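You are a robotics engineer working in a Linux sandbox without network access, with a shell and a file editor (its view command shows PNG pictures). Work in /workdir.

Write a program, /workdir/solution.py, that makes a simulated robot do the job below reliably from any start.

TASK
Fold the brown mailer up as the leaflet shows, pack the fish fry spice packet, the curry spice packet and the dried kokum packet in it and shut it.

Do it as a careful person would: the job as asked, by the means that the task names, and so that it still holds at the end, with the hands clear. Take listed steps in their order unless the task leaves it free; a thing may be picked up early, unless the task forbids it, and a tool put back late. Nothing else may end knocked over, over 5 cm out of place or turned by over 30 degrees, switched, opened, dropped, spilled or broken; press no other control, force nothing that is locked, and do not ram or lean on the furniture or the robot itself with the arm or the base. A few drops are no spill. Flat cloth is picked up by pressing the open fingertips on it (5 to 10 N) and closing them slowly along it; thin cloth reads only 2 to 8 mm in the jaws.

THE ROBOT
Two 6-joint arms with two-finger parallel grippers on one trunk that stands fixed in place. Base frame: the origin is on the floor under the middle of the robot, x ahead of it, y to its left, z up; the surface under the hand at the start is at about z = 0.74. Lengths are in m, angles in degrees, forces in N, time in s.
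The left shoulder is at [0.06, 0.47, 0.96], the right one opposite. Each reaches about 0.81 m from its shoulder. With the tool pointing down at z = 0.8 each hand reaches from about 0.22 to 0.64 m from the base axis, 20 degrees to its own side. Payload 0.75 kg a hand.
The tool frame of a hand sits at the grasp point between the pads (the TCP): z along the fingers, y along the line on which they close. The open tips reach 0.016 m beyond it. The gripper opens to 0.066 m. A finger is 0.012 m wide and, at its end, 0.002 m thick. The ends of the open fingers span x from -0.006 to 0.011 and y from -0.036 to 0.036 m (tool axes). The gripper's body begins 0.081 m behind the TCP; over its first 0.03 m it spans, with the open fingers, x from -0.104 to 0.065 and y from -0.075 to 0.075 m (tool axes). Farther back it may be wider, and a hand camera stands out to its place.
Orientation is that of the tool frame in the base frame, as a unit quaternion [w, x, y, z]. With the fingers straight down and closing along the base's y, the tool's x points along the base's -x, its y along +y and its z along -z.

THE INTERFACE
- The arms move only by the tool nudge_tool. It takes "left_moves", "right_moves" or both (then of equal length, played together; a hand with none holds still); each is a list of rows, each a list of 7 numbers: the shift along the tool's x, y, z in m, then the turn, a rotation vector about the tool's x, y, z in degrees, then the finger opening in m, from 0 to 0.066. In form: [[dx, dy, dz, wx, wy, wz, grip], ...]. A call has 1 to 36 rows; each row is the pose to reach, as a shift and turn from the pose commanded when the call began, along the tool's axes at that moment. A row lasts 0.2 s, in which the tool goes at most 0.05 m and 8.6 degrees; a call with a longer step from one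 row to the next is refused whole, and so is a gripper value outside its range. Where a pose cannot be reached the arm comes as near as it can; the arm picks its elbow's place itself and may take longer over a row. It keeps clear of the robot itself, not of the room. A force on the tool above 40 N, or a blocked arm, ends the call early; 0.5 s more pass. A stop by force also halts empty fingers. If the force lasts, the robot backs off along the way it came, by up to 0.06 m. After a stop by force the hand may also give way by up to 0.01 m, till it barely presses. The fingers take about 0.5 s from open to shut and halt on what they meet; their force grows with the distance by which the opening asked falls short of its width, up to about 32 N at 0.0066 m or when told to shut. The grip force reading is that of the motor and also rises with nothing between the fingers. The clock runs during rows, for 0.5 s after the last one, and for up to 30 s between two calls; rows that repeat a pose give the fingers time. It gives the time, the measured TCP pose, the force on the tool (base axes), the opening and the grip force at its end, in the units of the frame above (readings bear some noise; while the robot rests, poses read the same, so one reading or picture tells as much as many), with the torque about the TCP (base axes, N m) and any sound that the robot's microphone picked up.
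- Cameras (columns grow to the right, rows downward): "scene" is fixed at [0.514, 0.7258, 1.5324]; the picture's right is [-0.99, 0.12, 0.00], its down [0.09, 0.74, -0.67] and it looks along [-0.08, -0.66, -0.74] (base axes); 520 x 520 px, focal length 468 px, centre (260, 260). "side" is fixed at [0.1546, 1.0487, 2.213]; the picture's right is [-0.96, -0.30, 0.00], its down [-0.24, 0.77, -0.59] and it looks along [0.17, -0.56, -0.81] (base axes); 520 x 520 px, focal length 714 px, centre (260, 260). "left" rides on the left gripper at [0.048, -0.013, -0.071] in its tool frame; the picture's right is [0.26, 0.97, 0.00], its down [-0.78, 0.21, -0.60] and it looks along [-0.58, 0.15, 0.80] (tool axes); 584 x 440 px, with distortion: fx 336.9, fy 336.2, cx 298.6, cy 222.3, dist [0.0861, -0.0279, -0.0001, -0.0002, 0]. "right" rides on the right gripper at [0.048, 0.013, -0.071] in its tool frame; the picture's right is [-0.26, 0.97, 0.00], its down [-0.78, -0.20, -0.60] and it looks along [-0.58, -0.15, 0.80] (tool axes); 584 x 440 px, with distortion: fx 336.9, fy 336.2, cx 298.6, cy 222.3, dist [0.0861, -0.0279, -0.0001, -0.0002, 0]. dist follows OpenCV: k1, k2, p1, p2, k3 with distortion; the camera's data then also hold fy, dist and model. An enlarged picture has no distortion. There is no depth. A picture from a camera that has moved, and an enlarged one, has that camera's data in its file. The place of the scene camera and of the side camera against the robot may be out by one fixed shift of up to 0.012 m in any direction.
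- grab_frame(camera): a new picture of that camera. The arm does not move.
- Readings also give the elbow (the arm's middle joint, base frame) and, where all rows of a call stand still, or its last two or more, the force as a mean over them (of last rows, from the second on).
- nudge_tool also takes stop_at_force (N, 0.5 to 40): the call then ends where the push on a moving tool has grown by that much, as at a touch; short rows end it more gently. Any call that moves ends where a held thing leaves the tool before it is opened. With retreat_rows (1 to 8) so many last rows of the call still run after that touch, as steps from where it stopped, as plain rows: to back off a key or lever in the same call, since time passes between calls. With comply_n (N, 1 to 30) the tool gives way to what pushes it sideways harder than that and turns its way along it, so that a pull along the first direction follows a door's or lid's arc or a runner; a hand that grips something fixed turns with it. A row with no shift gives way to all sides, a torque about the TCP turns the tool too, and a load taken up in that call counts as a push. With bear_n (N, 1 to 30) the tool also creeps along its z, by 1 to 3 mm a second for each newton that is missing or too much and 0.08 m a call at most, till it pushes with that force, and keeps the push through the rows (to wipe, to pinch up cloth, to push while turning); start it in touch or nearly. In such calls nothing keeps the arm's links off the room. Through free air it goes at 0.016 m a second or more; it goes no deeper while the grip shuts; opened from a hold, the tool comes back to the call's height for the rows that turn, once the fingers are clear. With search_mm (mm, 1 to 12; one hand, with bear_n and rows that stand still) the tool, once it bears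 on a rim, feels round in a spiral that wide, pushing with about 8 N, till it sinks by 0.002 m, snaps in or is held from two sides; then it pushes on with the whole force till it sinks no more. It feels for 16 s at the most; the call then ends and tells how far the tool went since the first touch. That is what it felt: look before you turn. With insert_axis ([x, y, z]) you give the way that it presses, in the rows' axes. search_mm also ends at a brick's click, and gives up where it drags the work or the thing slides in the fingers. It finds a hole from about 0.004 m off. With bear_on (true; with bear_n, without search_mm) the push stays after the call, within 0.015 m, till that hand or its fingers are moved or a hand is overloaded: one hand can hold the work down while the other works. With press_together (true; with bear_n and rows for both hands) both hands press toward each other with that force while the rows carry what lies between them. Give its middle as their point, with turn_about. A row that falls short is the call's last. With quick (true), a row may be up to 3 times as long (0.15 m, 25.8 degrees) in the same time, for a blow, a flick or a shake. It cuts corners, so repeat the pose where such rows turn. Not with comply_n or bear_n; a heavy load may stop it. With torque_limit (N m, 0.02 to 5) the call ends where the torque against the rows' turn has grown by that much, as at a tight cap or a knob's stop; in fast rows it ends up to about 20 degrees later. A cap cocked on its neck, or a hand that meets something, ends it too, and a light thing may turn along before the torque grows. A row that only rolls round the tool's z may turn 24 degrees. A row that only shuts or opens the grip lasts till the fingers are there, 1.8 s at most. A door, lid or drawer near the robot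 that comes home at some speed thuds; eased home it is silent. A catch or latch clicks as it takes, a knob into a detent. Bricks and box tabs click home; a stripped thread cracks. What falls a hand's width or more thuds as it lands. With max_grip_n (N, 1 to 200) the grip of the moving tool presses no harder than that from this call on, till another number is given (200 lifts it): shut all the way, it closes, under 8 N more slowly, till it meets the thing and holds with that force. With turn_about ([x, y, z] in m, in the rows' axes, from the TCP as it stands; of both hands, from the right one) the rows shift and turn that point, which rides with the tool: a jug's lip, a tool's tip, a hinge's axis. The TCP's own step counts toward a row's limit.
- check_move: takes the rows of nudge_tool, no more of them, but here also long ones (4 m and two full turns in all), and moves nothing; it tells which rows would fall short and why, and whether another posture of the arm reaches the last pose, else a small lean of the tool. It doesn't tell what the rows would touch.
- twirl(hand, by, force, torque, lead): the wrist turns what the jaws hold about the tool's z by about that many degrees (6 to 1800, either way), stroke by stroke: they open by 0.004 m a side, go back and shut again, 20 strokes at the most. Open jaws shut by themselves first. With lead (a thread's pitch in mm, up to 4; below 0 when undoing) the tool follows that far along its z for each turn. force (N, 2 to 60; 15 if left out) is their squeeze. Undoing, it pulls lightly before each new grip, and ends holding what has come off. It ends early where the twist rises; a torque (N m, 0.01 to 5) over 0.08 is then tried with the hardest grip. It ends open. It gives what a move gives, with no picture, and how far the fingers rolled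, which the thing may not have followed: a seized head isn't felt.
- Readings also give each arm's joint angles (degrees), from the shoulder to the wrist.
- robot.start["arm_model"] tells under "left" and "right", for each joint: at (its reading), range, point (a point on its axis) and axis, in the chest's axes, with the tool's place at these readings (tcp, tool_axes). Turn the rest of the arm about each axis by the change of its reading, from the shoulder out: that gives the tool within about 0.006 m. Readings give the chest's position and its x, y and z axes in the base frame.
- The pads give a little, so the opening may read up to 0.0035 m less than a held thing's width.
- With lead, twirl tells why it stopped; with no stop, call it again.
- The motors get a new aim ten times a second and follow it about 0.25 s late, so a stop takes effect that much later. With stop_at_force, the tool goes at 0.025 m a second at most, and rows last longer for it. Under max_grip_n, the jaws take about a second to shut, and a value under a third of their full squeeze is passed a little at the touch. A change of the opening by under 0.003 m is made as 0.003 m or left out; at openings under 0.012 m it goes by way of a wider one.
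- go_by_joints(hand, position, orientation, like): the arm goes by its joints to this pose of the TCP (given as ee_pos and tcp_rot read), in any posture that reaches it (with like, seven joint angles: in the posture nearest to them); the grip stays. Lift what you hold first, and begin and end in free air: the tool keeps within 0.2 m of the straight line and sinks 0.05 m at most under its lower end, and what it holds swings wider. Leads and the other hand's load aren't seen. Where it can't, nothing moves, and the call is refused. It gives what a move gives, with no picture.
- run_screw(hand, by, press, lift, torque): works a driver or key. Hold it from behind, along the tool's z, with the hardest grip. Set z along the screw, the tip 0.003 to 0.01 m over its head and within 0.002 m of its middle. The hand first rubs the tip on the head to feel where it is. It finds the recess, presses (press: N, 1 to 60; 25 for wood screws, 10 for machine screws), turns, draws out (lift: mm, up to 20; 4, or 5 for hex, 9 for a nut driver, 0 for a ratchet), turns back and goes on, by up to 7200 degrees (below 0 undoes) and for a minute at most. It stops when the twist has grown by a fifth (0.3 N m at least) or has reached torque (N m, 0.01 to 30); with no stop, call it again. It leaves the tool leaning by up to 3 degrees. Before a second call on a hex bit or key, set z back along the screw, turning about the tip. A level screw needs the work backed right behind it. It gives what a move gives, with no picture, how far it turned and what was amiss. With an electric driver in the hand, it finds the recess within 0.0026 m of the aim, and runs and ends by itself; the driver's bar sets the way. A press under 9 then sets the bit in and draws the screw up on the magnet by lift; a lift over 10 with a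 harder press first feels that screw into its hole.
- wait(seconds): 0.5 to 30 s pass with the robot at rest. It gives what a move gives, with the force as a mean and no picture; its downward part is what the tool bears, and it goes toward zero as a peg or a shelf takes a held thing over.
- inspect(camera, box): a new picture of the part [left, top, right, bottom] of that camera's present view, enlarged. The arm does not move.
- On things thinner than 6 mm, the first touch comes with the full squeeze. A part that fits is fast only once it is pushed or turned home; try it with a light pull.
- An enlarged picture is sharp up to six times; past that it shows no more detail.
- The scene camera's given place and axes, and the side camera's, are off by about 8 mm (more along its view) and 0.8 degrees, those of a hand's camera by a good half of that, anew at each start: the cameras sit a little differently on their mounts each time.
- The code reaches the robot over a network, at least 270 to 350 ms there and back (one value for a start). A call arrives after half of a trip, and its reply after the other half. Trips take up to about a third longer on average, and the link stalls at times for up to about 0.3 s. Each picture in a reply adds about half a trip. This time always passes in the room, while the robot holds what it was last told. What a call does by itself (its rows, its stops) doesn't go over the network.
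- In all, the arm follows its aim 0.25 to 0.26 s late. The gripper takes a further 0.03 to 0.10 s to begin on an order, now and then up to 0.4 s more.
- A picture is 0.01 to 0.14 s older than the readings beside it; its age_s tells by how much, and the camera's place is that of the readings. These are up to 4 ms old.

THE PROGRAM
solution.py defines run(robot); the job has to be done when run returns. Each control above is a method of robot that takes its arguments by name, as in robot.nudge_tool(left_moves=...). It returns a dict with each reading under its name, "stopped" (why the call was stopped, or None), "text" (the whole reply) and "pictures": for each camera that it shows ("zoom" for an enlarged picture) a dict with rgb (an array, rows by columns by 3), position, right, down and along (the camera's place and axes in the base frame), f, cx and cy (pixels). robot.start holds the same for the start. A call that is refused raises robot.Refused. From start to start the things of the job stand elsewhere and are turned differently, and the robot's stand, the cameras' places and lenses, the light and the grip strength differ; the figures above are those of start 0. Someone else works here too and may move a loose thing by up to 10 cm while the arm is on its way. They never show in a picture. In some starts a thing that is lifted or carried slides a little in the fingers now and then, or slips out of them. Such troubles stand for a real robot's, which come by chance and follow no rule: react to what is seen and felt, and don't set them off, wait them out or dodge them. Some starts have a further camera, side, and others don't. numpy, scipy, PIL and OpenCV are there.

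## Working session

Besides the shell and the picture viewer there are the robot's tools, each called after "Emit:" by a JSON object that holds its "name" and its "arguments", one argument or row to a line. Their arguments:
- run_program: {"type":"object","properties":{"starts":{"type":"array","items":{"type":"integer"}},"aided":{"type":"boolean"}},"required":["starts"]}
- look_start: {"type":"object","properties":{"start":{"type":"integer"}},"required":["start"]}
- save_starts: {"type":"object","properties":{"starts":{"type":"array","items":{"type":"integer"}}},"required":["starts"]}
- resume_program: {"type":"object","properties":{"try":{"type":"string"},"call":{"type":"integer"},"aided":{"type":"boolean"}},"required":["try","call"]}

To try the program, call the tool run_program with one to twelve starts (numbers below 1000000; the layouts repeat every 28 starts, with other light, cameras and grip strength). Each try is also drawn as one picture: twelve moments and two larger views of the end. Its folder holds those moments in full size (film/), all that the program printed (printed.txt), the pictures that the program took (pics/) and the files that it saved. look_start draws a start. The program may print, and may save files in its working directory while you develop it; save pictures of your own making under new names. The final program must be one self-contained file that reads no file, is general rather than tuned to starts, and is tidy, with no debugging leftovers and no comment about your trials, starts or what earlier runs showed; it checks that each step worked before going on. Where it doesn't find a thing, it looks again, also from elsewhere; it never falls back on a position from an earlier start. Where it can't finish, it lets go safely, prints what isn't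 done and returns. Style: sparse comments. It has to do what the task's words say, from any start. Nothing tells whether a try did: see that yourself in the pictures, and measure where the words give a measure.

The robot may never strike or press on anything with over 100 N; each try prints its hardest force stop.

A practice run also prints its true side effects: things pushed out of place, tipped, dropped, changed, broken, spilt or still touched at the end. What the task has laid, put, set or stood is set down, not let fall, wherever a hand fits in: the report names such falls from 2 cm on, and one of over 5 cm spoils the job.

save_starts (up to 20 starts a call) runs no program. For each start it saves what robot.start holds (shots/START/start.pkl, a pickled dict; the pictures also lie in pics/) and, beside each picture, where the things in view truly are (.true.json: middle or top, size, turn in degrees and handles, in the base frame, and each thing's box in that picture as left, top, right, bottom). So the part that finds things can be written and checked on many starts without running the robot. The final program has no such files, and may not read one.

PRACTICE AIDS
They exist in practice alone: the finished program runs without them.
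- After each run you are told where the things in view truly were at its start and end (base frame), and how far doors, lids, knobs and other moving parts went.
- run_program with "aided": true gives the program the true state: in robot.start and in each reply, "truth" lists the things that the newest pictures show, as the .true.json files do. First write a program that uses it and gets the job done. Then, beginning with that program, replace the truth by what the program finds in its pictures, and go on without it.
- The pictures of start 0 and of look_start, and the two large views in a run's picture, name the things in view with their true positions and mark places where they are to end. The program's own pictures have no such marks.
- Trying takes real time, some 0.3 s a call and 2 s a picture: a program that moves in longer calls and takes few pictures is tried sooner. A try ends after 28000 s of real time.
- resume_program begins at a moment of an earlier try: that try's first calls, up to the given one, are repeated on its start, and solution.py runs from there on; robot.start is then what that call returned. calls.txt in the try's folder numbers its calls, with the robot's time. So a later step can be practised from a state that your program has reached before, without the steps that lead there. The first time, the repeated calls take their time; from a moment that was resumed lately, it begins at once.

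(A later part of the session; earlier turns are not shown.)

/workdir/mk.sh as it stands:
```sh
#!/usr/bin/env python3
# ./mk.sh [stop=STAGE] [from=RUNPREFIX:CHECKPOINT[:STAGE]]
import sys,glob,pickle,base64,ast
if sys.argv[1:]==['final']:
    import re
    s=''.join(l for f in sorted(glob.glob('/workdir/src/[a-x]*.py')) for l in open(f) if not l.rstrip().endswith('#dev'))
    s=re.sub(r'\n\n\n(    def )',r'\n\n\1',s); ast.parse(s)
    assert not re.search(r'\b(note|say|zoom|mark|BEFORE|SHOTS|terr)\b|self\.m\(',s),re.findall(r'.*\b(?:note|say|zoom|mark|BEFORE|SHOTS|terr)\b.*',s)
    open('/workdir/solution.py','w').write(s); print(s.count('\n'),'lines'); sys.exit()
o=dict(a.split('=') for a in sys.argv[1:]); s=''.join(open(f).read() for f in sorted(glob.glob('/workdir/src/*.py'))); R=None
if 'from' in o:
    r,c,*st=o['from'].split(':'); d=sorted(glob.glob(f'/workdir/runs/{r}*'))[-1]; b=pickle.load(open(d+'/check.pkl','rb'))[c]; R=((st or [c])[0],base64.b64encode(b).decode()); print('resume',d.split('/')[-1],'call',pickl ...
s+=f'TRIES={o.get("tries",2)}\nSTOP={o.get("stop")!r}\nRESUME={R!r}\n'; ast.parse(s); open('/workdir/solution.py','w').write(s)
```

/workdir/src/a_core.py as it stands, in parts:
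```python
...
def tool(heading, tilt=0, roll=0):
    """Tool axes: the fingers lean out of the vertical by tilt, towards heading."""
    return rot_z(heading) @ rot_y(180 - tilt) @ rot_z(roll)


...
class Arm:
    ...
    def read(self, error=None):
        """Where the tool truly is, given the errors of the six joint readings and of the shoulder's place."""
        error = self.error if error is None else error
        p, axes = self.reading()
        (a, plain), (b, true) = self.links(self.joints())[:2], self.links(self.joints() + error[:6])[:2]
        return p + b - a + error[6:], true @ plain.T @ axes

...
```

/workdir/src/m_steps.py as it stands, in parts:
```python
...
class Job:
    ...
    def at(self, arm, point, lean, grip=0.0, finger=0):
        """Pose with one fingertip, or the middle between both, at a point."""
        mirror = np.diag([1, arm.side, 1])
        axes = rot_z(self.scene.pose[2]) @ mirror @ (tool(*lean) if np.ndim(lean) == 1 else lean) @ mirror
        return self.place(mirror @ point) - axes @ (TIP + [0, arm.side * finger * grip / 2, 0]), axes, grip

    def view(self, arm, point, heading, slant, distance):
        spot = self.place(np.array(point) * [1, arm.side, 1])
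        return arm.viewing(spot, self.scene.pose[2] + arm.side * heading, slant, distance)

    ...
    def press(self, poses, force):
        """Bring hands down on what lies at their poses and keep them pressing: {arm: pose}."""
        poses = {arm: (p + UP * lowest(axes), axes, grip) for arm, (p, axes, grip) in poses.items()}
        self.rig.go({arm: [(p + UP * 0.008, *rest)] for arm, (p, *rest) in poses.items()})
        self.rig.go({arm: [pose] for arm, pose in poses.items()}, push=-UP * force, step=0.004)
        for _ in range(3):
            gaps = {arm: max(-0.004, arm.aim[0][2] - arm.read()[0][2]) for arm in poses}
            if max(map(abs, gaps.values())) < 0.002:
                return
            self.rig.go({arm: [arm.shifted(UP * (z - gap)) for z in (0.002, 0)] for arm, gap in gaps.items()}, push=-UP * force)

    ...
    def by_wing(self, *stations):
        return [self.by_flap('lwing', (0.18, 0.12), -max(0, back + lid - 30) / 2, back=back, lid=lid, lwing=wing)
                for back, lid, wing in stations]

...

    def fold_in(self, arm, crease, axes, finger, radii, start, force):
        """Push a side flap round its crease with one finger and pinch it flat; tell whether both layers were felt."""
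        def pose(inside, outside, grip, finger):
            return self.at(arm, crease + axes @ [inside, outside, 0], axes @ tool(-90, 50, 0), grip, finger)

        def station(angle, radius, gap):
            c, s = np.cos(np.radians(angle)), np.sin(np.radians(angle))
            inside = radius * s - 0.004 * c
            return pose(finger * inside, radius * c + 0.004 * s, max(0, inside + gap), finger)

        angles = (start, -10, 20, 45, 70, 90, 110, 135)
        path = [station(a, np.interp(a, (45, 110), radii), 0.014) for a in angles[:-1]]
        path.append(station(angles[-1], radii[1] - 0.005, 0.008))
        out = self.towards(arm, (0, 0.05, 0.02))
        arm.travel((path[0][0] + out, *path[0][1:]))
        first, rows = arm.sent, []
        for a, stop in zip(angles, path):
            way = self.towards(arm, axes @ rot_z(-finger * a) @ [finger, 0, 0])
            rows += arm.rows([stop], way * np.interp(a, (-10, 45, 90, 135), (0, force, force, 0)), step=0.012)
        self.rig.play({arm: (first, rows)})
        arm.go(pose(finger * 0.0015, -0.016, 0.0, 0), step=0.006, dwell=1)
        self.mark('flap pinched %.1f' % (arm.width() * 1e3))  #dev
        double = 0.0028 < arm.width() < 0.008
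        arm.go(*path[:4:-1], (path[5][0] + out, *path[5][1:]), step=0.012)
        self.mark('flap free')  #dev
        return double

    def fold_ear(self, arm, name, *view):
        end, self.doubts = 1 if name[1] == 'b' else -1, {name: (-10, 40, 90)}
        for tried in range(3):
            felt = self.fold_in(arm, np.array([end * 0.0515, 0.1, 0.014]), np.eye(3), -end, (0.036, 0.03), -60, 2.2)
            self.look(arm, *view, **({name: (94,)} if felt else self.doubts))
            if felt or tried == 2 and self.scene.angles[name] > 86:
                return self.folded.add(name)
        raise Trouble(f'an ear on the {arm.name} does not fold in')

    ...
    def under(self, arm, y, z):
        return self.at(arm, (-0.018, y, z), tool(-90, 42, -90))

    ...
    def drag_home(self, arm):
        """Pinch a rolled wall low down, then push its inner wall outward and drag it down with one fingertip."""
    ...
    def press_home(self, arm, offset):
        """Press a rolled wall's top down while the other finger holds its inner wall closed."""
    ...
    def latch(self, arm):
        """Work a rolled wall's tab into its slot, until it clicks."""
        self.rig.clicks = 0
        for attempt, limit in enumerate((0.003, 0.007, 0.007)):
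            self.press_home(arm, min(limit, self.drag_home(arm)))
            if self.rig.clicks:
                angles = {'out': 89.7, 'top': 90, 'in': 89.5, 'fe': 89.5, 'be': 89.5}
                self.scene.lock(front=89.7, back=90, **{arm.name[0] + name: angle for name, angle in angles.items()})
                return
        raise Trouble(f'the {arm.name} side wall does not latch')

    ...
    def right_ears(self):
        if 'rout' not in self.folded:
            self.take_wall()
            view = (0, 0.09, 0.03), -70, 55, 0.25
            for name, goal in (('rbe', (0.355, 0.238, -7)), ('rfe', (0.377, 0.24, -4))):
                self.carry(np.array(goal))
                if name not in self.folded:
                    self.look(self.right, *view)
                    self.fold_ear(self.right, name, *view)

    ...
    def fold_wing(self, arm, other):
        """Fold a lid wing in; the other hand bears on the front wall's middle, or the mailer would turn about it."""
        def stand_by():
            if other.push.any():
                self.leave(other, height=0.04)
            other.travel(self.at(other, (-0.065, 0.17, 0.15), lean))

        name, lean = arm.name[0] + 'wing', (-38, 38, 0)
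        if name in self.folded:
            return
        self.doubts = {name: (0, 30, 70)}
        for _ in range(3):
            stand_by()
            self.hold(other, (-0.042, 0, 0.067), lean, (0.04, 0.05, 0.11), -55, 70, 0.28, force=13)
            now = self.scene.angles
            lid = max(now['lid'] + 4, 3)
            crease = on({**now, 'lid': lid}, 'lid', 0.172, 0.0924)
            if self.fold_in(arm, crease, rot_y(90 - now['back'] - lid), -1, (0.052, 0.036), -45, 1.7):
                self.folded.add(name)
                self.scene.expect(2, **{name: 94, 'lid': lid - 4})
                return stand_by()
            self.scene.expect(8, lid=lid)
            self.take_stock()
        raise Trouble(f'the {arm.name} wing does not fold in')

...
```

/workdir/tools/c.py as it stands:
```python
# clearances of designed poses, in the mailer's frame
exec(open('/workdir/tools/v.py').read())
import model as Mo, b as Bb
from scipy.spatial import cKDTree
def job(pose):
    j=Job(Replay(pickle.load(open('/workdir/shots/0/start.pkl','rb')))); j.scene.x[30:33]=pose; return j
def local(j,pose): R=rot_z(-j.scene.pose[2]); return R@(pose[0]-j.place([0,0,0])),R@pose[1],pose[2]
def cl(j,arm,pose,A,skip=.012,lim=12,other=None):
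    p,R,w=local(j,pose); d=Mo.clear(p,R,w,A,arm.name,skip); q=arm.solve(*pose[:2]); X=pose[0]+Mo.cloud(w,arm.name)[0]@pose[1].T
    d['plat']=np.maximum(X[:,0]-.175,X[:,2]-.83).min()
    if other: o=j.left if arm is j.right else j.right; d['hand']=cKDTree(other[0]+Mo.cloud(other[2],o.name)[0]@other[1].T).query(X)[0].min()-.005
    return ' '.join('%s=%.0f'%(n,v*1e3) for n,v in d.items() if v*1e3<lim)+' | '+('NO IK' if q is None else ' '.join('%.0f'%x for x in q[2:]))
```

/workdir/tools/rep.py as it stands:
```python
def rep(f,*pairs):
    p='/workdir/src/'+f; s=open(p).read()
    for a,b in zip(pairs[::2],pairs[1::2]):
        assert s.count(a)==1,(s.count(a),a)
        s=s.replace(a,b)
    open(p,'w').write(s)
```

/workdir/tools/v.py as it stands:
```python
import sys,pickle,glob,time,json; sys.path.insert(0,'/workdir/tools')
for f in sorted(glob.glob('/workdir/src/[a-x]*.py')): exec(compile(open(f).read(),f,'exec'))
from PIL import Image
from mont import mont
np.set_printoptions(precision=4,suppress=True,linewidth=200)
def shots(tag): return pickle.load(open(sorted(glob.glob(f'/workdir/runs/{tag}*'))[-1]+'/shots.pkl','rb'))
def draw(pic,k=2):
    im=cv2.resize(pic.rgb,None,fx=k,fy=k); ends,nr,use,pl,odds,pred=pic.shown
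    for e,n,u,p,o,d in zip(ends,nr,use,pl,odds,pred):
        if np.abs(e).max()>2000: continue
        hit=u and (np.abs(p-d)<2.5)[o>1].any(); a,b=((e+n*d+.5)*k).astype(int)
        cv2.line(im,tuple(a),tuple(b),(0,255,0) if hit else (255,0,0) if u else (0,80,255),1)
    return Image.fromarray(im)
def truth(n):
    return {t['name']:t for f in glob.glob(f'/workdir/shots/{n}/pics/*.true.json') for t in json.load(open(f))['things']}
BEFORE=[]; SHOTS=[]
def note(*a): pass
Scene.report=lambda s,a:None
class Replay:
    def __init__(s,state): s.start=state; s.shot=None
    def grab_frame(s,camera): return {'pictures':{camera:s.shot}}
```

```bash
cd /workdir && python3 - <<'EOF'
exec(open('/workdir/tools/rep.py').read())
rep('m_steps.py',
"""        for attempt, limit in enumerate((0.003, 0.007, 0.007)):
            self.press_home(arm, min(limit, self.drag_home(arm)))
""","""        for _ in range(3):
            self.press_home(arm, self.drag_home(arm))
""",
"(('rbe', (0.355, 0.238, -7)), ('rfe', (0.377, 0.24, -4)))","(('rfe', (0.376, 0.24, -4)), ('rbe', (0.355, 0.237, -7)))")
EOF
cat > /tmp/t3.py <<'EOF'
exec(open('/workdir/tools/c.py').read())
def path(j,arm,end,radii,start):
    crease=np.array([end*.0515,.1,.014]); finger=-end; axes=np.eye(3)
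    def pose(inside, outside, grip, finger): return j.at(arm, crease + axes @ [inside, outside, 0], axes @ tool(-90, 50, 0), grip, finger)
    def station(angle, radius, gap):
        c, s = np.cos(np.radians(angle)), np.sin(np.radians(angle)); inside = radius * s - 0.004 * c
        return pose(finger * inside, radius * c + 0.004 * s, max(0, inside + gap), finger)
    return [(a,station(a,np.interp(a,(45,110),radii),.014)) for a in (start,-10,20,45,70,90,110)]
for radii,start in (((.03,.03),-65),((.036,.03),-60)):
  for P,h,end,A in (((.395,.23,-7),'left',-1,dict(front=90,back=77,lid=-32,lfe=10,lbe=-18)),((.395,.23,-7),'left',1,dict(front=90,back=77,lid=-32,lfe=94,lbe=-18)),
      ((.376,.24,-4),'right',-1,dict(front=90,back=89,lid=-32,rbe=-18,rwing=-8)),((.355,.237,-7),'right',1,dict(front=90,back=89,lid=-32,rfe=94,rbe=-18,rwing=-8))):
    j=job(P); a=getattr(j,h); print(radii,h,end); n=h[0]+'fb'[end>0]+'e'
    for ang,p in path(j,a,end,radii,start):
        if ang in (start,45,70,90): print('    ',ang,cl(j,a,p,{**A,n:max(ang+8,A.get(n,0))},skip=.004,lim=9))
j=job((.395,.23,-7)); a=j.left
for A in (dict(back=80,lid=-32),dict(back=96,lid=-32),dict(back=72,lid=-32)):
    p=j.by_wing((A['back'],A['lid'],-3))[0]
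    for B in (dict(lout=48,ltop=46,lin=62),dict(lout=48,ltop=25,lin=72),dict(ltop=6,lin=10)): print(A,cl(j,a,(*p[:2],.036),dict(front=90,lfe=94,lbe=94,**A,**B),lim=15))
for P in ((.355,.237,-7),(.345,.237,-12)):
    j=job(P); a=j.right
    for p in (j.under(a,.28,.08),j.under(a,.265,.024),j.view(a,(0, 0.13, 0.02), -80, 55, 0.27),j.view(a,(0, 0.14, 0.04), -40, 50, 0.28),j.view(a,(0, 0.09, 0.03), -70, 55, 0.25)): print(P,cl(j,a,p,dict(front=90,back=89,lid=-32),lim=60))
EOF
python3 /tmp/t3.py
```

```text
(0.03, 0.03) left -1
     -65  | 132 64 56 -161
     45 lfe=2 | 125 60 58 -156
     70 lfe=3 | 125 61 58 -156
     90 lfe=3 | 125 63 57 -155
(0.03, 0.03) left 1
     -65 lbe=-1 lwing=8 | 94 56 66 -136
     45 lbe=-1 | 102 56 65 -141
     70 lbe=2 | 104 57 63 -142
     90 back=7 lbe=4 lwing=5 | 104 58 63 -142
(0.03, 0.03) right -1
     -65 rfe=5 | 81 91 17 -106
     45 rfe=2 | 81 89 20 -107
     70 rfe=3 | 77 84 20 -101
     90 rfe=3 | 74 79 20 -95
(0.03, 0.03) right 1
     -65 rbe=-1 rwing=-0 | 61 63 27 -82
     45 rbe=2 | 72 76 23 -95
     70 rbe=3 | 70 73 23 -91
     90 rbe=3 rwing=8 | 67 69 23 -86
(0.036, 0.03) left -1
     -60  | 133 63 56 -162
     45 lfe=3 | 124 59 59 -156
     70 lfe=3 | 124 61 58 -155
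     90 lfe=4 | 125 63 57 -155
(0.036, 0.03) left 1
     -60 lbe=-1 | 93 55 66 -136
     45 lbe=-0 | 102 56 65 -142
     70 lbe=2 | 104 57 63 -142
     90 back=7 lbe=4 lwing=5 | 105 58 62 -142
(0.036, 0.03) right -1
     -60  | 83 96 17 -110
     45 rfe=3 | 82 90 20 -108
     70 rfe=3 | 77 84 20 -101
     90 rfe=4 | 74 78 20 -95
(0.036, 0.03) right 1
     -60 rbe=0 rwing=1 | 62 64 27 -84
     45 rbe=2 | 74 78 23 -97
     70 rbe=3 | 71 74 22 -92
     90 rbe=4 rwing=8 | 67 69 23 -86
{'back': 80, 'lid': -32} lwing=15 | 72 71 104 -92
{'back': 80, 'lid': -32} lwing=15 | 72 71 104 -92
{'back': 80, 'lid': -32} lwing=15 | 72 71 104 -92
{'back': 96, 'lid': -32} lwing=15 | 84 62 99 -110
{'back': 96, 'lid': -32} lwing=15 | 84 62 99 -110
{'back': 96, 'lid': -32} lwing=15 | 84 62 99 -110
{'back': 72, 'lid': -32} lwing=15 | 68 75 105 -83
{'back': 72, 'lid': -32} lwing=15 | 68 75 105 -83
{'back': 72, 'lid': -32} lwing=15 | 68 75 105 -83
(0.355, 0.237, -7) plat=58 | 117 84 21 -18
(0.355, 0.237, -7) rin=34 table=29 plat=58 | 113 103 20 -38
(0.355, 0.237, -7) plat=53 | 105 11 28 -20
(0.355, 0.237, -7)  | 83 -20 55 56
(0.355, 0.237, -7) plat=48 | 90 -5 33 9
(0.345, 0.237, -12) plat=44 | 121 102 13 -27
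(0.345, 0.237, -12) rin=34 table=29 plat=20 | 118 128 16 -54
(0.345, 0.237, -12) plat=35 | 107 1 26 -1
(0.345, 0.237, -12)  | 78 -22 60 65
(0.345, 0.237, -12) plat=33 | 90 -12 34 24
```

```bash
cd /workdir && cat > /tmp/t3.py <<'EOF'
exec(open('/workdir/tools/c.py').read())
def path(j,arm,end,radii,start,tilt,z):
    crease=np.array([end*.0515,.1,z]); finger=-end; axes=np.eye(3)
    def pose(inside, outside, grip, finger): return j.at(arm, crease + axes @ [inside, outside, 0], axes @ tool(-90, tilt, 0), grip, finger)
    def station(angle, radius, gap):
        c, s = np.cos(np.radians(angle)), np.sin(np.radians(angle)); inside = radius * s - 0.004 * c
        return pose(finger * inside, radius * c + 0.004 * s, max(0, inside + gap), finger)
    return [(a,station(a,np.interp(a,(45,110),radii),.014)) for a in (start,-10,20,45,70,90,110)]+[(135,station(135,radii[1]-.005,.008)),(180,pose(finger*.0015,-.016,0.,0))]
for radii,start,tilt,z in (((.03,.03),-65,50,.014),((.036,.03),-45,50,.014),((.036,.03),-45,54,.018),((.036,.03),-45,57,.022)):
  for P,h,end,A in (((.355,.237,-7),'right',1,dict(front=90,back=89,lid=-32,rfe=94,rbe=-18,rwing=-8)),):
    j=job(P); a=getattr(j,h); print(radii,start,tilt,z); n=h[0]+'fb'[end>0]+'e'
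    for ang,p in path(j,a,end,radii,start,tilt,z):
        print('    ',ang,cl(j,a,p,{**A,n:max(ang+8,A.get(n,0))},skip=.004,lim=20))
EOF
python3 /tmp/t3.py
```

```text
(0.03, 0.03) -65 50 0.014
     -65 rbe=-1 rin=19 rwing=-0 table=13 | 61 63 27 -82
     -10 rbe=-1 rout=11 rin=19 rwing=16 table=13 | 71 74 24 -94
     20 rbe=-0 rout=10 rin=19 table=13 | 73 76 24 -96
     45 rbe=2 rout=10 rin=19 rwing=19 table=13 | 72 76 23 -95
     70 base=20 back=16 rbe=3 rout=10 rin=19 rwing=13 table=13 | 70 73 23 -91
     90 base=12 back=12 rfe=20 rbe=3 rout=10 rin=19 rwing=8 table=13 | 67 69 23 -86
     110 base=10 back=12 rfe=14 rbe=4 rout=11 rin=19 rwing=2 table=13 | 63 64 23 -81
     135 base=10 back=6 lid=19 rfe=17 rbe=4 rout=14 rin=19 rwing=1 table=13 | 59 60 24 -76
     180 base=10 back=-1 lid=13 rbe=-1 rout=15 rin=19 rwing=-1 table=13 | 58 59 25 -75
(0.036, 0.03) -45 50 0.014
     -45 rbe=-1 rin=19 rwing=8 table=13 | 66 68 26 -88
     -10 rbe=-1 rout=12 rin=19 rwing=19 table=13 | 73 76 24 -97
     20 rbe=1 rout=10 rin=19 table=13 | 75 79 24 -99
     45 rbe=2 rout=10 rin=19 table=13 | 74 78 23 -97
     70 back=17 rbe=3 rout=10 rin=19 rwing=14 table=13 | 71 74 22 -92
     90 base=12 back=12 rfe=18 rbe=4 rout=10 rin=19 rwing=8 table=13 | 67 69 23 -86
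     110 base=10 back=12 rfe=14 rbe=4 rout=11 rin=19 rwing=2 table=13 | 63 64 23 -81
     135 base=10 back=6 lid=19 rfe=17 rbe=4 rout=14 rin=19 rwing=1 table=13 | 59 60 24 -76
     180 base=10 back=-1 lid=13 rbe=-1 rout=15 rin=19 rwing=-1 table=13 | 58 59 25 -75
(0.036, 0.03) -45 54 0.018
     -45 rbe=-1 rin=16 rwing=13 table=17 | 69 82 26 -102
     -10 rbe=-1 rout=15 rin=16 table=17 | 76 90 25 -110
     20 rbe=2 rout=14 rin=16 table=17 | 77 93 25 -113
     45 rbe=3 rout=14 rin=16 table=17 | 77 93 24 -112
     70 back=18 rbe=4 rout=14 rin=16 rwing=17 table=17 | 73 89 23 -107
     90 base=15 back=12 rfe=19 rbe=4 rout=14 rin=16 rwing=11 table=17 | 70 85 23 -102
     110 base=14 back=12 rfe=15 rbe=5 rout=14 rin=16 rwing=5 table=17 | 66 80 23 -97
     135 base=14 back=6 lid=19 rfe=19 rbe=5 rout=17 rtop=18 rin=16 rwing=2 table=17 | 62 76 23 -92
     180 base=14 back=-1 lid=14 rbe=-1 rout=18 rtop=18 rin=16 rwing=-1 table=17 | 61 74 23 -90
(0.036, 0.03) -45 57 0.022
     -45 rbe=-0 rin=14 rwing=18 table=17 | 70 91 27 -111
     -10 rbe=-1 rout=18 rin=14 table=17 | 77 99 27 -119
     20 rbe=3 rout=18 rin=14 table=17 | 79 102 27 -122
     45 rbe=3 rout=18 rin=14 table=17 | 78 102 26 -121
     70 back=18 rbe=4 rout=18 rin=14 rwing=18 table=17 | 75 99 25 -117
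     90 base=19 back=12 rfe=19 rbe=5 rout=18 rin=14 rwing=12 table=17 | 72 96 24 -113
     110 base=18 back=12 rfe=16 rbe=5 rout=18 rin=14 rwing=6 table=17 | 68 91 23 -108
     135 base=18 back=6 lid=19 rbe=5 rtop=17 rin=14 rwing=3 table=17 | 65 87 23 -103
     180 base=18 back=-1 lid=14 rbe=-1 rtop=16 rin=14 rwing=0 table=17 | 63 85 24 -101
```

```bash
cd /workdir && python3 - <<'EOF'
exec(open('/workdir/tools/rep.py').read())
rep('m_steps.py',
"radii, start, force):","radii, force):",
"angles = (start, -10,","angles = (-45, -10,",
"(0.036, 0.03), -60, 2.2)","(0.036, 0.03), 2.2)",
"(0.052, 0.036), -45, 1.7)","(0.052, 0.036), 1.7)")
EOF
./mk.sh tries=3 && timeout 500 python3 tools/dry.py all 2>&1 | tail -8; (export OMP_NUM_THREADS=1 OPENBLAS_NUM_THREADS=1; nohup sh -c 'python3 tools/ev2.py v2 guess 079 080 087; SUB="[(\"np.maximum(step / 4, -dip(light, 1.6) / 0.25)\",\"step / 4\")]" python3 tools/ev2.py base guess 079 080 087; SUB="[(\"[0.6 * step,\",\"[0.6 * np.abs(step),\")]" python3 tools/ev2.py v5 guess 079 080 087' > /tmp/ev.log 2>&1 &)
```

```text
0 292 calls 652 s  24x LEAN right 3.5 -4.0 [0.35 0.01 0.82] {('front_wall', 1104, 'l', 'hands'): -3, ('right_latch', 1380, 'r', 'hands'): -1}
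```

Emit:
{"name": "run_program", "arguments": {
  "starts": [6,13,38,53,60,61,62,63,64,65,66,67],
  "aided": true
}}

```text
start 6: the program ran to its end; ended at 910 s after 464 calls; force stops 0; side effects: none; picture: runs/088_start6/film.png
truly, at the start (base frame, m): brown mailer middle [0.376, 0.271, 0.741], turned -112.0 degrees; fish fry spice packet middle [0.43, -0.269, 0.752], turned -79.0 degrees; brown mailer inside top [0.38, 0.27, 0.743], turned -112.0 degrees; curry spice packet middle [0.524, -0.255, 0.752], turned -86.0 degrees; dried kokum packet middle [0.618, -0.241, 0.752], turned -80.0 degrees; brown mailer right inner wall middle [0.295, 0.068, 0.741], turned to 0.0 degrees (shut 90.0, open 0.0); brown mailer right outer wall middle [0.324, 0.141, 0.741], turned to -0.0 degrees (shut 90.0, open 0.0); brown mailer right front ear middle [0.25, 0.189, 0.741], turned to -0.0 degrees (shut 90.0, open 0.0); brown mailer right wall top middle [0.309, 0.104, 0.741], turned to 0.0 degrees (shut 90.0, open 0.0); narrow parcel tray middle [0.524, -0.255, 0.745], turned -82.0 degrees; brown mailer right back ear middle [0.411, 0.125, 0.741], turned to 0.0 degrees (shut 90.0, open 0.0); brown mailer front wall middle [0.294, 0.304, 0.741], turned to 0.0 degrees (shut 90.0, open 0.0); brown mailer back wall middle [0.458, 0.238, 0.741], turned to -0.0 degrees (shut 90.0, open 0.0); brown mailer right lid wing middle [0.493, 0.096, 0.741], turned to 0.0 degrees (shut 90.0, open 0.0); brown mailer lid middle [0.538, 0.206, 0.741], turned to -0.0 degrees (shut 90.0, open 0.0); brown mailer left front ear middle [0.341, 0.417, 0.741], turned to -0.0 degrees (shut 90.0, open 0.0)
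truly, at the end (base frame, m): brown mailer middle [0.325, 0.112, 0.741], turned -88.0 degrees; fish fry spice packet middle [0.324, 0.118, 0.751], turned -86.0 degrees; brown mailer inside top [0.329, 0.112, 0.743], turned -88.0 degrees; curry spice packet middle [0.324, 0.113, 0.767], turned -87.0 degrees; dried kokum packet middle [0.324, 0.112, 0.783], turned -88.0 degrees; brown mailer left wall top middle [0.321, 0.212, 0.814], turned to 91.4 degrees (shut 90.0, open 0.0); brown mailer left outer wall middle [0.321, 0.215, 0.778], turned to 89.6 degrees (shut 90.0, open 0.0); brown mailer left lid wing middle [0.324, 0.202, 0.786], turned to 93.3 degrees (shut 90.0, open 0.0); brown mailer left front ear middle [0.292, 0.211, 0.777], turned to 89.5 degrees (shut 90.0, open 0.0); brown mailer left inner wall middle [0.321, 0.208, 0.779], turned to 88.0 degrees (shut 90.0, open 0.0); brown mailer left back ear middle [0.349, 0.213, 0.776], turned to 89.5 degrees (shut 90.0, open 0.0); brown mailer right wall top middle [0.329, 0.012, 0.814], turned to 93.6 degrees (shut 90.0, open 0.0); brown mailer right outer wall middle [0.329, 0.009, 0.778], turned to 89.6 degrees (shut 90.0, open 0.0); brown mailer right front ear middle [0.3, 0.011, 0.777], turned to 89.5 degrees (shut 90.0, open 0.0); brown mailer right inner wall middle [0.329, 0.016, 0.778], turned to 85.8 degrees (shut 90.0, open 0.0); brown mailer right lid wing middle [0.331, 0.022, 0.786], turned to 93.3 degrees (shut 90.0, open 0.0)
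truly, parts that move: brown mailer right inner wall turns from 90 (shut) to 0 (open) degrees: 0 at the start, 0 to 110.2 on the way, 85.8 at the end; brown mailer right outer wall turns from 90 (shut) to 0 (open) degrees: -0 at the start, -0.4 to 90.4 on the way, 89.6 at the end; brown mailer right front ear turns from 90 (shut) to 0 (open) degrees: -0 at the start, -1.4 to 172 on the way, 89.5 at the end; brown mailer right wall top turns from 90 (shut) to 0 (open) degrees: 0 at the start, -0.2 to 99 on the way, 93.6 at the end; brown mailer right back ear turns from 90 (shut) to 0 (open) degrees: 0 at the start, -27.9 to 172 on the way, 89.5 at the end; brown mailer front wall turns from 90 (shut) to 0 (open) degrees: 0 at the start, 0 to 132 on the way, 89.3 at the end; brown mailer back wall turns from 90 (shut) to 0 (open) degrees: -0 at the start, -0 to 147.2 on the way, 91 at the end; brown mailer right lid wing turns from 90 (shut) to 0 (open) degrees: 0 at the start, -18.1 to 172 on the way, 93.3 at the end
TROUBLE the left side wall does not latch

start 13: the program ran to its end; ended at 678 s after 348 calls; force stops 0; side effects: none; picture: runs/088_start13/film.png
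truly, at the start (base frame, m): brown mailer middle [0.31, 0.157, 0.741], turned -105.0 degrees; fish fry spice packet middle [0.359, -0.209, 0.752], turned -75.0 degrees; brown mailer inside top [0.314, 0.156, 0.743], turned -105.0 degrees; curry spice packet middle [0.452, -0.19, 0.752], turned -82.0 degrees; dried kokum packet middle [0.545, -0.17, 0.752], turned -76.0 degrees; brown mailer back wall middle [0.395, 0.133, 0.741], turned to -0.0 degrees (shut 90.0, open 0.0); brown mailer lid middle [0.478, 0.11, 0.741], turned to -0.0 degrees (shut 90.0, open 0.0); brown mailer left back ear middle [0.426, 0.252, 0.741], turned to 0.0 degrees (shut 90.0, open 0.0); brown mailer right back ear middle [0.36, 0.015, 0.741], turned to 0.0 degrees (shut 90.0, open 0.0); narrow parcel tray middle [0.452, -0.19, 0.745], turned -78.0 degrees; brown mailer left lid wing middle [0.509, 0.225, 0.741], turned to 0.0 degrees (shut 90.0, open 0.0); brown mailer right lid wing middle [0.445, -0.004, 0.741], turned to 0.0 degrees (shut 90.0, open 0.0); brown mailer left outer wall middle [0.347, 0.292, 0.741], turned to -0.0 degrees (shut 90.0, open 0.0); brown mailer right outer wall middle [0.272, 0.022, 0.741], turned to -0.0 degrees (shut 90.0, open 0.0); brown mailer front wall middle [0.225, 0.18, 0.741], turned to -0.0 degrees (shut 90.0, open 0.0); brown mailer tuck flap middle [0.558, 0.088, 0.741], turned to -0.0 degrees (shut 90.0, open 0.0)
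truly, at the end (base frame, m): brown mailer middle [0.326, 0.11, 0.741], turned -85.0 degrees; fish fry spice packet middle [0.325, 0.113, 0.751], turned -84.0 degrees; brown mailer inside top [0.33, 0.11, 0.743], turned -85.0 degrees; curry spice packet middle [0.328, 0.113, 0.767], turned -86.0 degrees; dried kokum packet middle [0.327, 0.111, 0.783], turned -86.0 degrees; brown mailer left wall top middle [0.318, 0.21, 0.814], turned to 91.4 degrees (shut 90.0, open 0.0); brown mailer left outer wall middle [0.318, 0.213, 0.778], turned to 89.6 degrees (shut 90.0, open 0.0); brown mailer left lid wing middle [0.321, 0.2, 0.786], turned to 93.5 degrees (shut 90.0, open 0.0); brown mailer left inner wall middle [0.318, 0.206, 0.779], turned to 88.0 degrees (shut 90.0, open 0.0); brown mailer left front ear middle [0.289, 0.208, 0.777], turned to 89.5 degrees (shut 90.0, open 0.0); brown mailer left back ear middle [0.346, 0.212, 0.776], turned to 89.5 degrees (shut 90.0, open 0.0); narrow parcel tray middle [0.452, -0.19, 0.745], turned -78.0 degrees; brown mailer right wall top middle [0.334, 0.01, 0.814], turned to 93.6 degrees (shut 90.0, open 0.0); brown mailer right front ear middle [0.305, 0.008, 0.777], turned to 89.5 degrees (shut 90.0, open 0.0); brown mailer right outer wall middle [0.334, 0.007, 0.778], turned to 89.6 degrees (shut 90.0, open 0.0); brown mailer right inner wall middle [0.334, 0.014, 0.778], turned to 85.8 degrees (shut 90.0, open 0.0)
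truly, parts that move: brown mailer back wall turns from 90 (shut) to 0 (open) degrees: -0 at the start, -0 to 149.5 on the way, 91 at the end; brown mailer lid turns from 90 (shut) to 0 (open) degrees: -0 at the start, -59 to 91.5 on the way, 91.4 at the end; brown mailer left back ear turns from 90 (shut) to 0 (open) degrees: 0 at the start, -37.3 to 172 on the way, 89.5 at the end; brown mailer right back ear turns from 90 (shut) to 0 (open) degrees: 0 at the start, -37.3 to 172 on the way, 89.5 at the end; brown mailer left lid wing turns from 90 (shut) to 0 (open) degrees: 0 at the start, -15.6 to 172 on the way, 93.5 at the end; brown mailer right lid wing turns from 90 (shut) to 0 (open) degrees: 0 at the start, -24.8 to 172 on the way, 92.8 at the end; brown mailer left outer wall turns from 90 (shut) to 0 (open) degrees: -0 at the start, -0 to 90.4 on the way, 89.6 at the end; brown mailer right outer wall turns from 90 (shut) to 0 (open) degrees: -0 at the start, -0 to 90.3 on the way, 89.6 at the end

start 38: the program ran to its end; ended at 755 s after 398 calls; force stops 1, the hardest at 40 N; side effects: none; picture: runs/088_start38/film.png
truly, at the start (base frame, m): brown mailer middle [0.337, 0.225, 0.741], turned -73.0 degrees; fish fry spice packet middle [0.3, -0.165, 0.752], turned -81.0 degrees; brown mailer inside top [0.341, 0.226, 0.743], turned -73.0 degrees; curry spice packet middle [0.395, -0.155, 0.752], turned -88.0 degrees; dried kokum packet middle [0.489, -0.146, 0.752], turned -82.0 degrees; narrow parcel tray middle [0.395, -0.155, 0.745], turned -84.0 degrees; brown mailer back wall middle [0.422, 0.25, 0.741], turned to -0.0 degrees (shut 90.0, open 0.0); brown mailer front wall middle [0.253, 0.199, 0.741],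 turned to -0.0 degrees (shut 90.0, open 0.0); brown mailer right back ear middle [0.456, 0.132, 0.741], turned to 0.0 degrees (shut 90.0, open 0.0); brown mailer right outer wall middle [0.378, 0.091, 0.741], turned to -0.0 degrees (shut 90.0, open 0.0); brown mailer right inner wall middle [0.401, 0.015, 0.741], turned to 0.0 degrees (shut 90.0, open 0.0); brown mailer right front ear middle [0.29, 0.082, 0.741], turned to -0.0 degrees (shut 90.0, open 0.0); brown mailer lid middle [0.504, 0.276, 0.741], turned to -0.0 degrees (shut 90.0, open 0.0); brown mailer left back ear middle [0.384, 0.367, 0.741], turned to 0.0 degrees (shut 90.0, open 0.0); brown mailer left outer wall middle [0.296, 0.358, 0.741], turned to -0.0 degrees (shut 90.0, open 0.0); brown mailer right wall top middle [0.39, 0.053, 0.741], turned to 0.0 degrees (shut 90.0, open 0.0)
truly, at the end (base frame, m): brown mailer middle [0.32, 0.111, 0.741], turned -87.0 degrees; fish fry spice packet middle [0.317, 0.119, 0.751], turned -88.0 degrees; brown mailer inside top [0.324, 0.111, 0.743], turned -87.0 degrees; curry spice packet middle [0.319, 0.109, 0.767], turned -86.0 degrees; dried kokum packet middle [0.319, 0.111, 0.783], turned -87.0 degrees; brown mailer left wall top middle [0.315, 0.211, 0.814], turned to 91.3 degrees (shut 90.0, open 0.0); brown mailer left outer wall middle [0.315, 0.214, 0.778], turned to 89.6 degrees (shut 90.0, open 0.0); narrow parcel tray middle [0.395, -0.155, 0.745], turned -84.0 degrees; brown mailer left lid wing middle [0.318, 0.202, 0.786], turned to 92.2 degrees (shut 90.0, open 0.0); brown mailer left front ear middle [0.286, 0.21, 0.777], turned to 89.5 degrees (shut 90.0, open 0.0); brown mailer left inner wall middle [0.315, 0.207, 0.779], turned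 to 88.1 degrees (shut 90.0, open 0.0); brown mailer left back ear middle [0.343, 0.212, 0.776], turned to 89.5 degrees (shut 90.0, open 0.0); brown mailer right wall top middle [0.324, 0.011, 0.814], turned to 93.4 degrees (shut 90.0, open 0.0); brown mailer right outer wall middle [0.324, 0.008, 0.778], turned to 89.6 degrees (shut 90.0, open 0.0); brown mailer right front ear middle [0.295, 0.01, 0.777], turned to 89.5 degrees (shut 90.0, open 0.0); brown mailer right inner wall middle [0.324, 0.015, 0.778], turned to 86.1 degrees (shut 90.0, open 0.0)
truly, parts that move: brown mailer back wall turns from 90 (shut) to 0 (open) degrees: -0 at the start, -0 to 150.1 on the way, 91 at the end; brown mailer front wall turns from 90 (shut) to 0 (open) degrees: -0 at the start, -0 to 133.2 on the way, 89.3 at the end; brown mailer right back ear turns from 90 (shut) to 0 (open) degrees: 0 at the start, -37.8 to 172 on the way, 89.5 at the end; brown mailer right outer wall turns from 90 (shut) to 0 (open) degrees: -0 at the start, -0 to 90.3 on the way, 89.6 at the end; brown mailer right inner wall turns from 90 (shut) to 0 (open) degrees: 0 at the start, 0 to 110.9 on the way, 86.1 at the end; brown mailer right front ear turns from 90 (shut) to 0 (open) degrees: -0 at the start, -27 to 172 on the way, 89.5 at the end; brown mailer lid turns from 90 (shut) to 0 (open) degrees: -0 at the start, -61.3 to 91.5 on the way, 91.4 at the end; brown mailer left back ear turns from 90 (shut) to 0 (open) degrees: 0 at the start, -37.8 to 172 on the way, 89.5 at the end
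TROUBLE a move was cut short

start 53: the program ran to its end; ended at 713 s after 358 calls; force stops 0; side effects: none; picture: runs/088_start53/film.png
truly, at the start (base frame, m): brown mailer middle [0.376, 0.14, 0.741], turned -62.0 degrees; fish fry spice packet middle [0.651, -0.174, 0.752], turned 126.0 degrees; brown mailer inside top [0.379, 0.142, 0.743], turned -62.0 degrees; curry spice packet middle [0.571, -0.226, 0.752], turned 119.0 degrees; dried kokum packet middle [0.492, -0.278, 0.752], turned 125.0 degrees; brown mailer front wall middle [0.298, 0.099, 0.741], turned to -0.0 degrees (shut 90.0, open 0.0); brown mailer right front ear middle [0.357, -0.009, 0.741], turned to -0.0 degrees (shut 90.0, open 0.0); brown mailer right inner wall middle [0.479, -0.053, 0.741], turned to 0.0 degrees (shut 90.0, open 0.0); narrow parcel tray middle [0.571, -0.226, 0.745], turned 123.0 degrees; brown mailer left front ear middle [0.241, 0.208, 0.741], turned to -0.0 degrees (shut 90.0, open 0.0); brown mailer right outer wall middle [0.441, 0.017, 0.741], turned to -0.0 degrees (shut 90.0, open 0.0); brown mailer right wall top middle [0.46, -0.018, 0.741], turned to 0.0 degrees (shut 90.0, open 0.0); brown mailer left outer wall middle [0.31, 0.264, 0.741], turned to -0.0 degrees (shut 90.0, open 0.0); brown mailer back wall middle [0.453, 0.182, 0.741], turned to -0.0 degrees (shut 90.0, open 0.0); brown mailer right back ear middle [0.51, 0.073, 0.741], turned to 0.0 degrees (shut 90.0, open 0.0); brown mailer left wall top middle [0.291, 0.299, 0.741], turned to 0.0 degrees (shut 90.0, open 0.0)
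truly, at the end (base frame, m): brown mailer middle [0.319, 0.112, 0.741], turned -88.0 degrees; fish fry spice packet middle [0.322, 0.11, 0.783], turned 92.0 degrees; brown mailer inside top [0.323, 0.112, 0.743], turned -88.0 degrees; curry spice packet middle [0.319, 0.117, 0.751], turned 95.0 degrees; dried kokum packet middle [0.321, 0.109, 0.767], turned 92.0 degrees; brown mailer left wall top middle [0.315, 0.212, 0.814], turned to 92.3 degrees (shut 90.0, open 0.0); brown mailer left outer wall middle [0.315, 0.215, 0.778], turned to 89.6 degrees (shut 90.0, open 0.0); brown mailer left lid wing middle [0.318, 0.202, 0.786], turned to 94.2 degrees (shut 90.0, open 0.0); brown mailer left front ear middle [0.286, 0.21, 0.777], turned to 89.5 degrees (shut 90.0, open 0.0); brown mailer left inner wall middle [0.315, 0.208, 0.779], turned to 87.2 degrees (shut 90.0, open 0.0); brown mailer left back ear middle [0.343, 0.213, 0.776], turned to 89.5 degrees (shut 90.0, open 0.0); brown mailer right wall top middle [0.323, 0.012, 0.814], turned to 93.4 degrees (shut 90.0, open 0.0); brown mailer right outer wall middle [0.323, 0.008, 0.778], turned to 89.6 degrees (shut 90.0, open 0.0); brown mailer right front ear middle [0.294, 0.01, 0.777], turned to 89.5 degrees (shut 90.0, open 0.0); brown mailer right inner wall middle [0.323, 0.015, 0.778], turned to 86.0 degrees (shut 90.0, open 0.0); brown mailer lid middle [0.319, 0.112, 0.812], turned to 91.4 degrees (shut 90.0, open 0.0)
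truly, parts that move: brown mailer front wall turns from 90 (shut) to 0 (open) degrees: -0 at the start, -0 to 136.9 on the way, 89.3 at the end; brown mailer right front ear turns from 90 (shut) to 0 (open) degrees: -0 at the start, -13.1 to 172 on the way, 89.5 at the end; brown mailer right inner wall turns from 90 (shut) to 0 (open) degrees: 0 at the start, 0 to 110.7 on the way, 86 at the end; brown mailer left front ear turns from 90 (shut) to 0 (open) degrees: -0 at the start, -4.2 to 172 on the way, 89.5 at the end; brown mailer right outer wall turns from 90 (shut) to 0 (open) degrees: -0 at the start, -0 to 90.3 on the way, 89.6 at the end; brown mailer right wall top turns from 90 (shut) to 0 (open) degrees: 0 at the start, -0.3 to 99 on the way, 93.4 at the end; brown mailer left outer wall turns from 90 (shut) to 0 (open) degrees: -0 at the start, -0 to 90.4 on the way, 89.6 at the end; brown mailer back wall turns from 90 (shut) to 0 (open) degrees: -0 at the start, -0 to 150.9 on the way, 91 at the end

start 60: the program ran to its end; ended at 674 s after 345 calls; force stops 0; side effects: none; picture: runs/088_start60/film.png
truly, at the start (base frame, m): brown mailer middle [0.293, 0.215, 0.741], turned -60.0 degrees; fish fry spice packet middle [0.44, -0.294, 0.752], turned 39.0 degrees; brown mailer inside top [0.296, 0.217, 0.743], turned -60.0 degrees; curry spice packet middle [0.384, -0.217, 0.752], turned 32.0 degrees; dried kokum packet middle [0.328, -0.141, 0.752], turned 38.0 degrees; brown mailer right back ear middle [0.429, 0.152, 0.741], turned to 0.0 degrees (shut 90.0, open 0.0); brown mailer right outer wall middle [0.362, 0.094, 0.741], turned to -0.0 degrees (shut 90.0, open 0.0); brown mailer right wall top middle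 [0.382, 0.059, 0.741], turned to 0.0 degrees (shut 90.0, open 0.0); brown mailer back wall middle [0.369, 0.259, 0.741], turned to -0.0 degrees (shut 90.0, open 0.0); brown mailer right lid wing middle [0.502, 0.199, 0.741], turned to 0.0 degrees (shut 90.0, open 0.0); brown mailer right inner wall middle [0.402, 0.026, 0.741], turned to 0.0 degrees (shut 90.0, open 0.0); brown mailer right front ear middle [0.279, 0.066, 0.741], turned to -0.0 degrees (shut 90.0, open 0.0); brown mailer lid middle [0.444, 0.302, 0.741], turned to -0.0 degrees (shut 90.0, open 0.0); brown mailer front wall middle [0.217, 0.172, 0.741], turned to -0.0 degrees (shut 90.0, open 0.0); narrow parcel tray middle [0.384, -0.217, 0.745], turned 36.0 degrees; brown mailer left back ear middle [0.306, 0.365, 0.741], turned to 0.0 degrees (shut 90.0, open 0.0)
truly, at the end (base frame, m): brown mailer middle [0.316, 0.113, 0.741], turned -85.0 degrees; fish fry spice packet middle [0.315, 0.116, 0.751], turned 97.0 degrees; curry spice packet middle [0.316, 0.11, 0.767], turned 97.0 degrees; dried kokum packet middle [0.317, 0.111, 0.783], turned 95.0 degrees; brown mailer left wall top middle [0.307, 0.213, 0.814], turned to 91.4 degrees (shut 90.0, open 0.0); narrow parcel tray middle [0.384, -0.217, 0.745], turned 36.0 degrees; brown mailer left outer wall middle [0.307, 0.216, 0.778], turned to 89.6 degrees (shut 90.0, open 0.0); brown mailer left lid wing middle [0.311, 0.203, 0.786], turned to 93.6 degrees (shut 90.0, open 0.0); brown mailer left inner wall middle [0.308, 0.209, 0.779], turned to 88.0 degrees (shut 90.0, open 0.0); brown mailer left front ear middle [0.278, 0.21, 0.777], turned to 89.5 degrees (shut 90.0, open 0.0); brown mailer left back ear middle [0.335, 0.215, 0.776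], turned to 89.5 degrees (shut 90.0, open 0.0); brown mailer right wall top middle [0.325, 0.013, 0.814], turned to 94.3 degrees (shut 90.0, open 0.0); brown mailer right outer wall middle [0.325, 0.01, 0.778], turned to 89.7 degrees (shut 90.0, open 0.0); brown mailer right front ear middle [0.296, 0.011, 0.777], turned to 89.5 degrees (shut 90.0, open 0.0); brown mailer right inner wall middle [0.325, 0.017, 0.778], turned to 85.2 degrees (shut 90.0, open 0.0); brown mailer right lid wing middle [0.326, 0.023, 0.786], turned to 93.7 degrees (shut 90.0, open 0.0)
truly, parts that move: brown mailer right back ear turns from 90 (shut) to 0 (open) degrees: 0 at the start, -38 to 172 on the way, 89.5 at the end; brown mailer right outer wall turns from 90 (shut) to 0 (open) degrees: -0 at the start, -0 to 90.3 on the way, 89.7 at the end; brown mailer right wall top turns from 90 (shut) to 0 (open) degrees: 0 at the start, -0.1 to 99 on the way, 94.3 at the end; brown mailer back wall turns from 90 (shut) to 0 (open) degrees: -0 at the start, -0 to 151.4 on the way, 91 at the end; brown mailer right lid wing turns from 90 (shut) to 0 (open) degrees: 0 at the start, -24.3 to 172 on the way, 93.7 at the end; brown mailer right inner wall turns from 90 (shut) to 0 (open) degrees: 0 at the start, 0 to 110 on the way, 85.2 at the end; brown mailer right front ear turns from 90 (shut) to 0 (open) degrees: -0 at the start, -9.1 to 172 on the way, 89.5 at the end; brown mailer lid turns from 90 (shut) to 0 (open) degrees: -0 at the start, -61.2 to 91.5 on the way, 91.4 at the end

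start 61: the program ran to its end; ended at 673 s after 345 calls; force stops 0; side effects: none; picture: runs/088_start61/film.png
truly, at the start (base frame, m): brown mailer middle [0.388, 0.196, 0.741], turned -65.0 degrees; fish fry spice packet middle [0.463, -0.199, 0.752], turned -135.0 degrees; brown mailer inside top [0.391, 0.198, 0.743], turned -65.0 degrees; curry spice packet middle [0.526, -0.27, 0.752], turned -142.0 degrees; dried kokum packet middle [0.589, -0.34, 0.752], turned -136.0 degrees; brown mailer front wall middle [0.308, 0.159, 0.741], turned to -0.0 degrees (shut 90.0, open 0.0); brown mailer right front ear middle [0.362, 0.048, 0.741], turned to -0.0 degrees (shut 90.0, open 0.0); brown mailer right outer wall middle [0.447, 0.07, 0.741], turned to -0.0 degrees (shut 90.0, open 0.0); brown mailer left front ear middle [0.257, 0.27, 0.741], turned to -0.0 degrees (shut 90.0, open 0.0); brown mailer right wall top middle [0.465, 0.033, 0.741], turned to 0.0 degrees (shut 90.0, open 0.0); brown mailer back wall middle [0.467, 0.234, 0.741], turned to -0.0 degrees (shut 90.0, open 0.0); brown mailer right back ear middle [0.518, 0.122, 0.741], turned to 0.0 degrees (shut 90.0, open 0.0); brown mailer left outer wall middle [0.328, 0.323, 0.741], turned to -0.0 degrees (shut 90.0, open 0.0); brown mailer right inner wall middle [0.481, -0.002, 0.741], turned to 0.0 degrees (shut 90.0, open 0.0); brown mailer left back ear middle [0.413, 0.344, 0.741], turned to 0.0 degrees (shut 90.0, open 0.0); brown mailer left wall top middle [0.311, 0.359, 0.741], turned to 0.0 degrees (shut 90.0, open 0.0)
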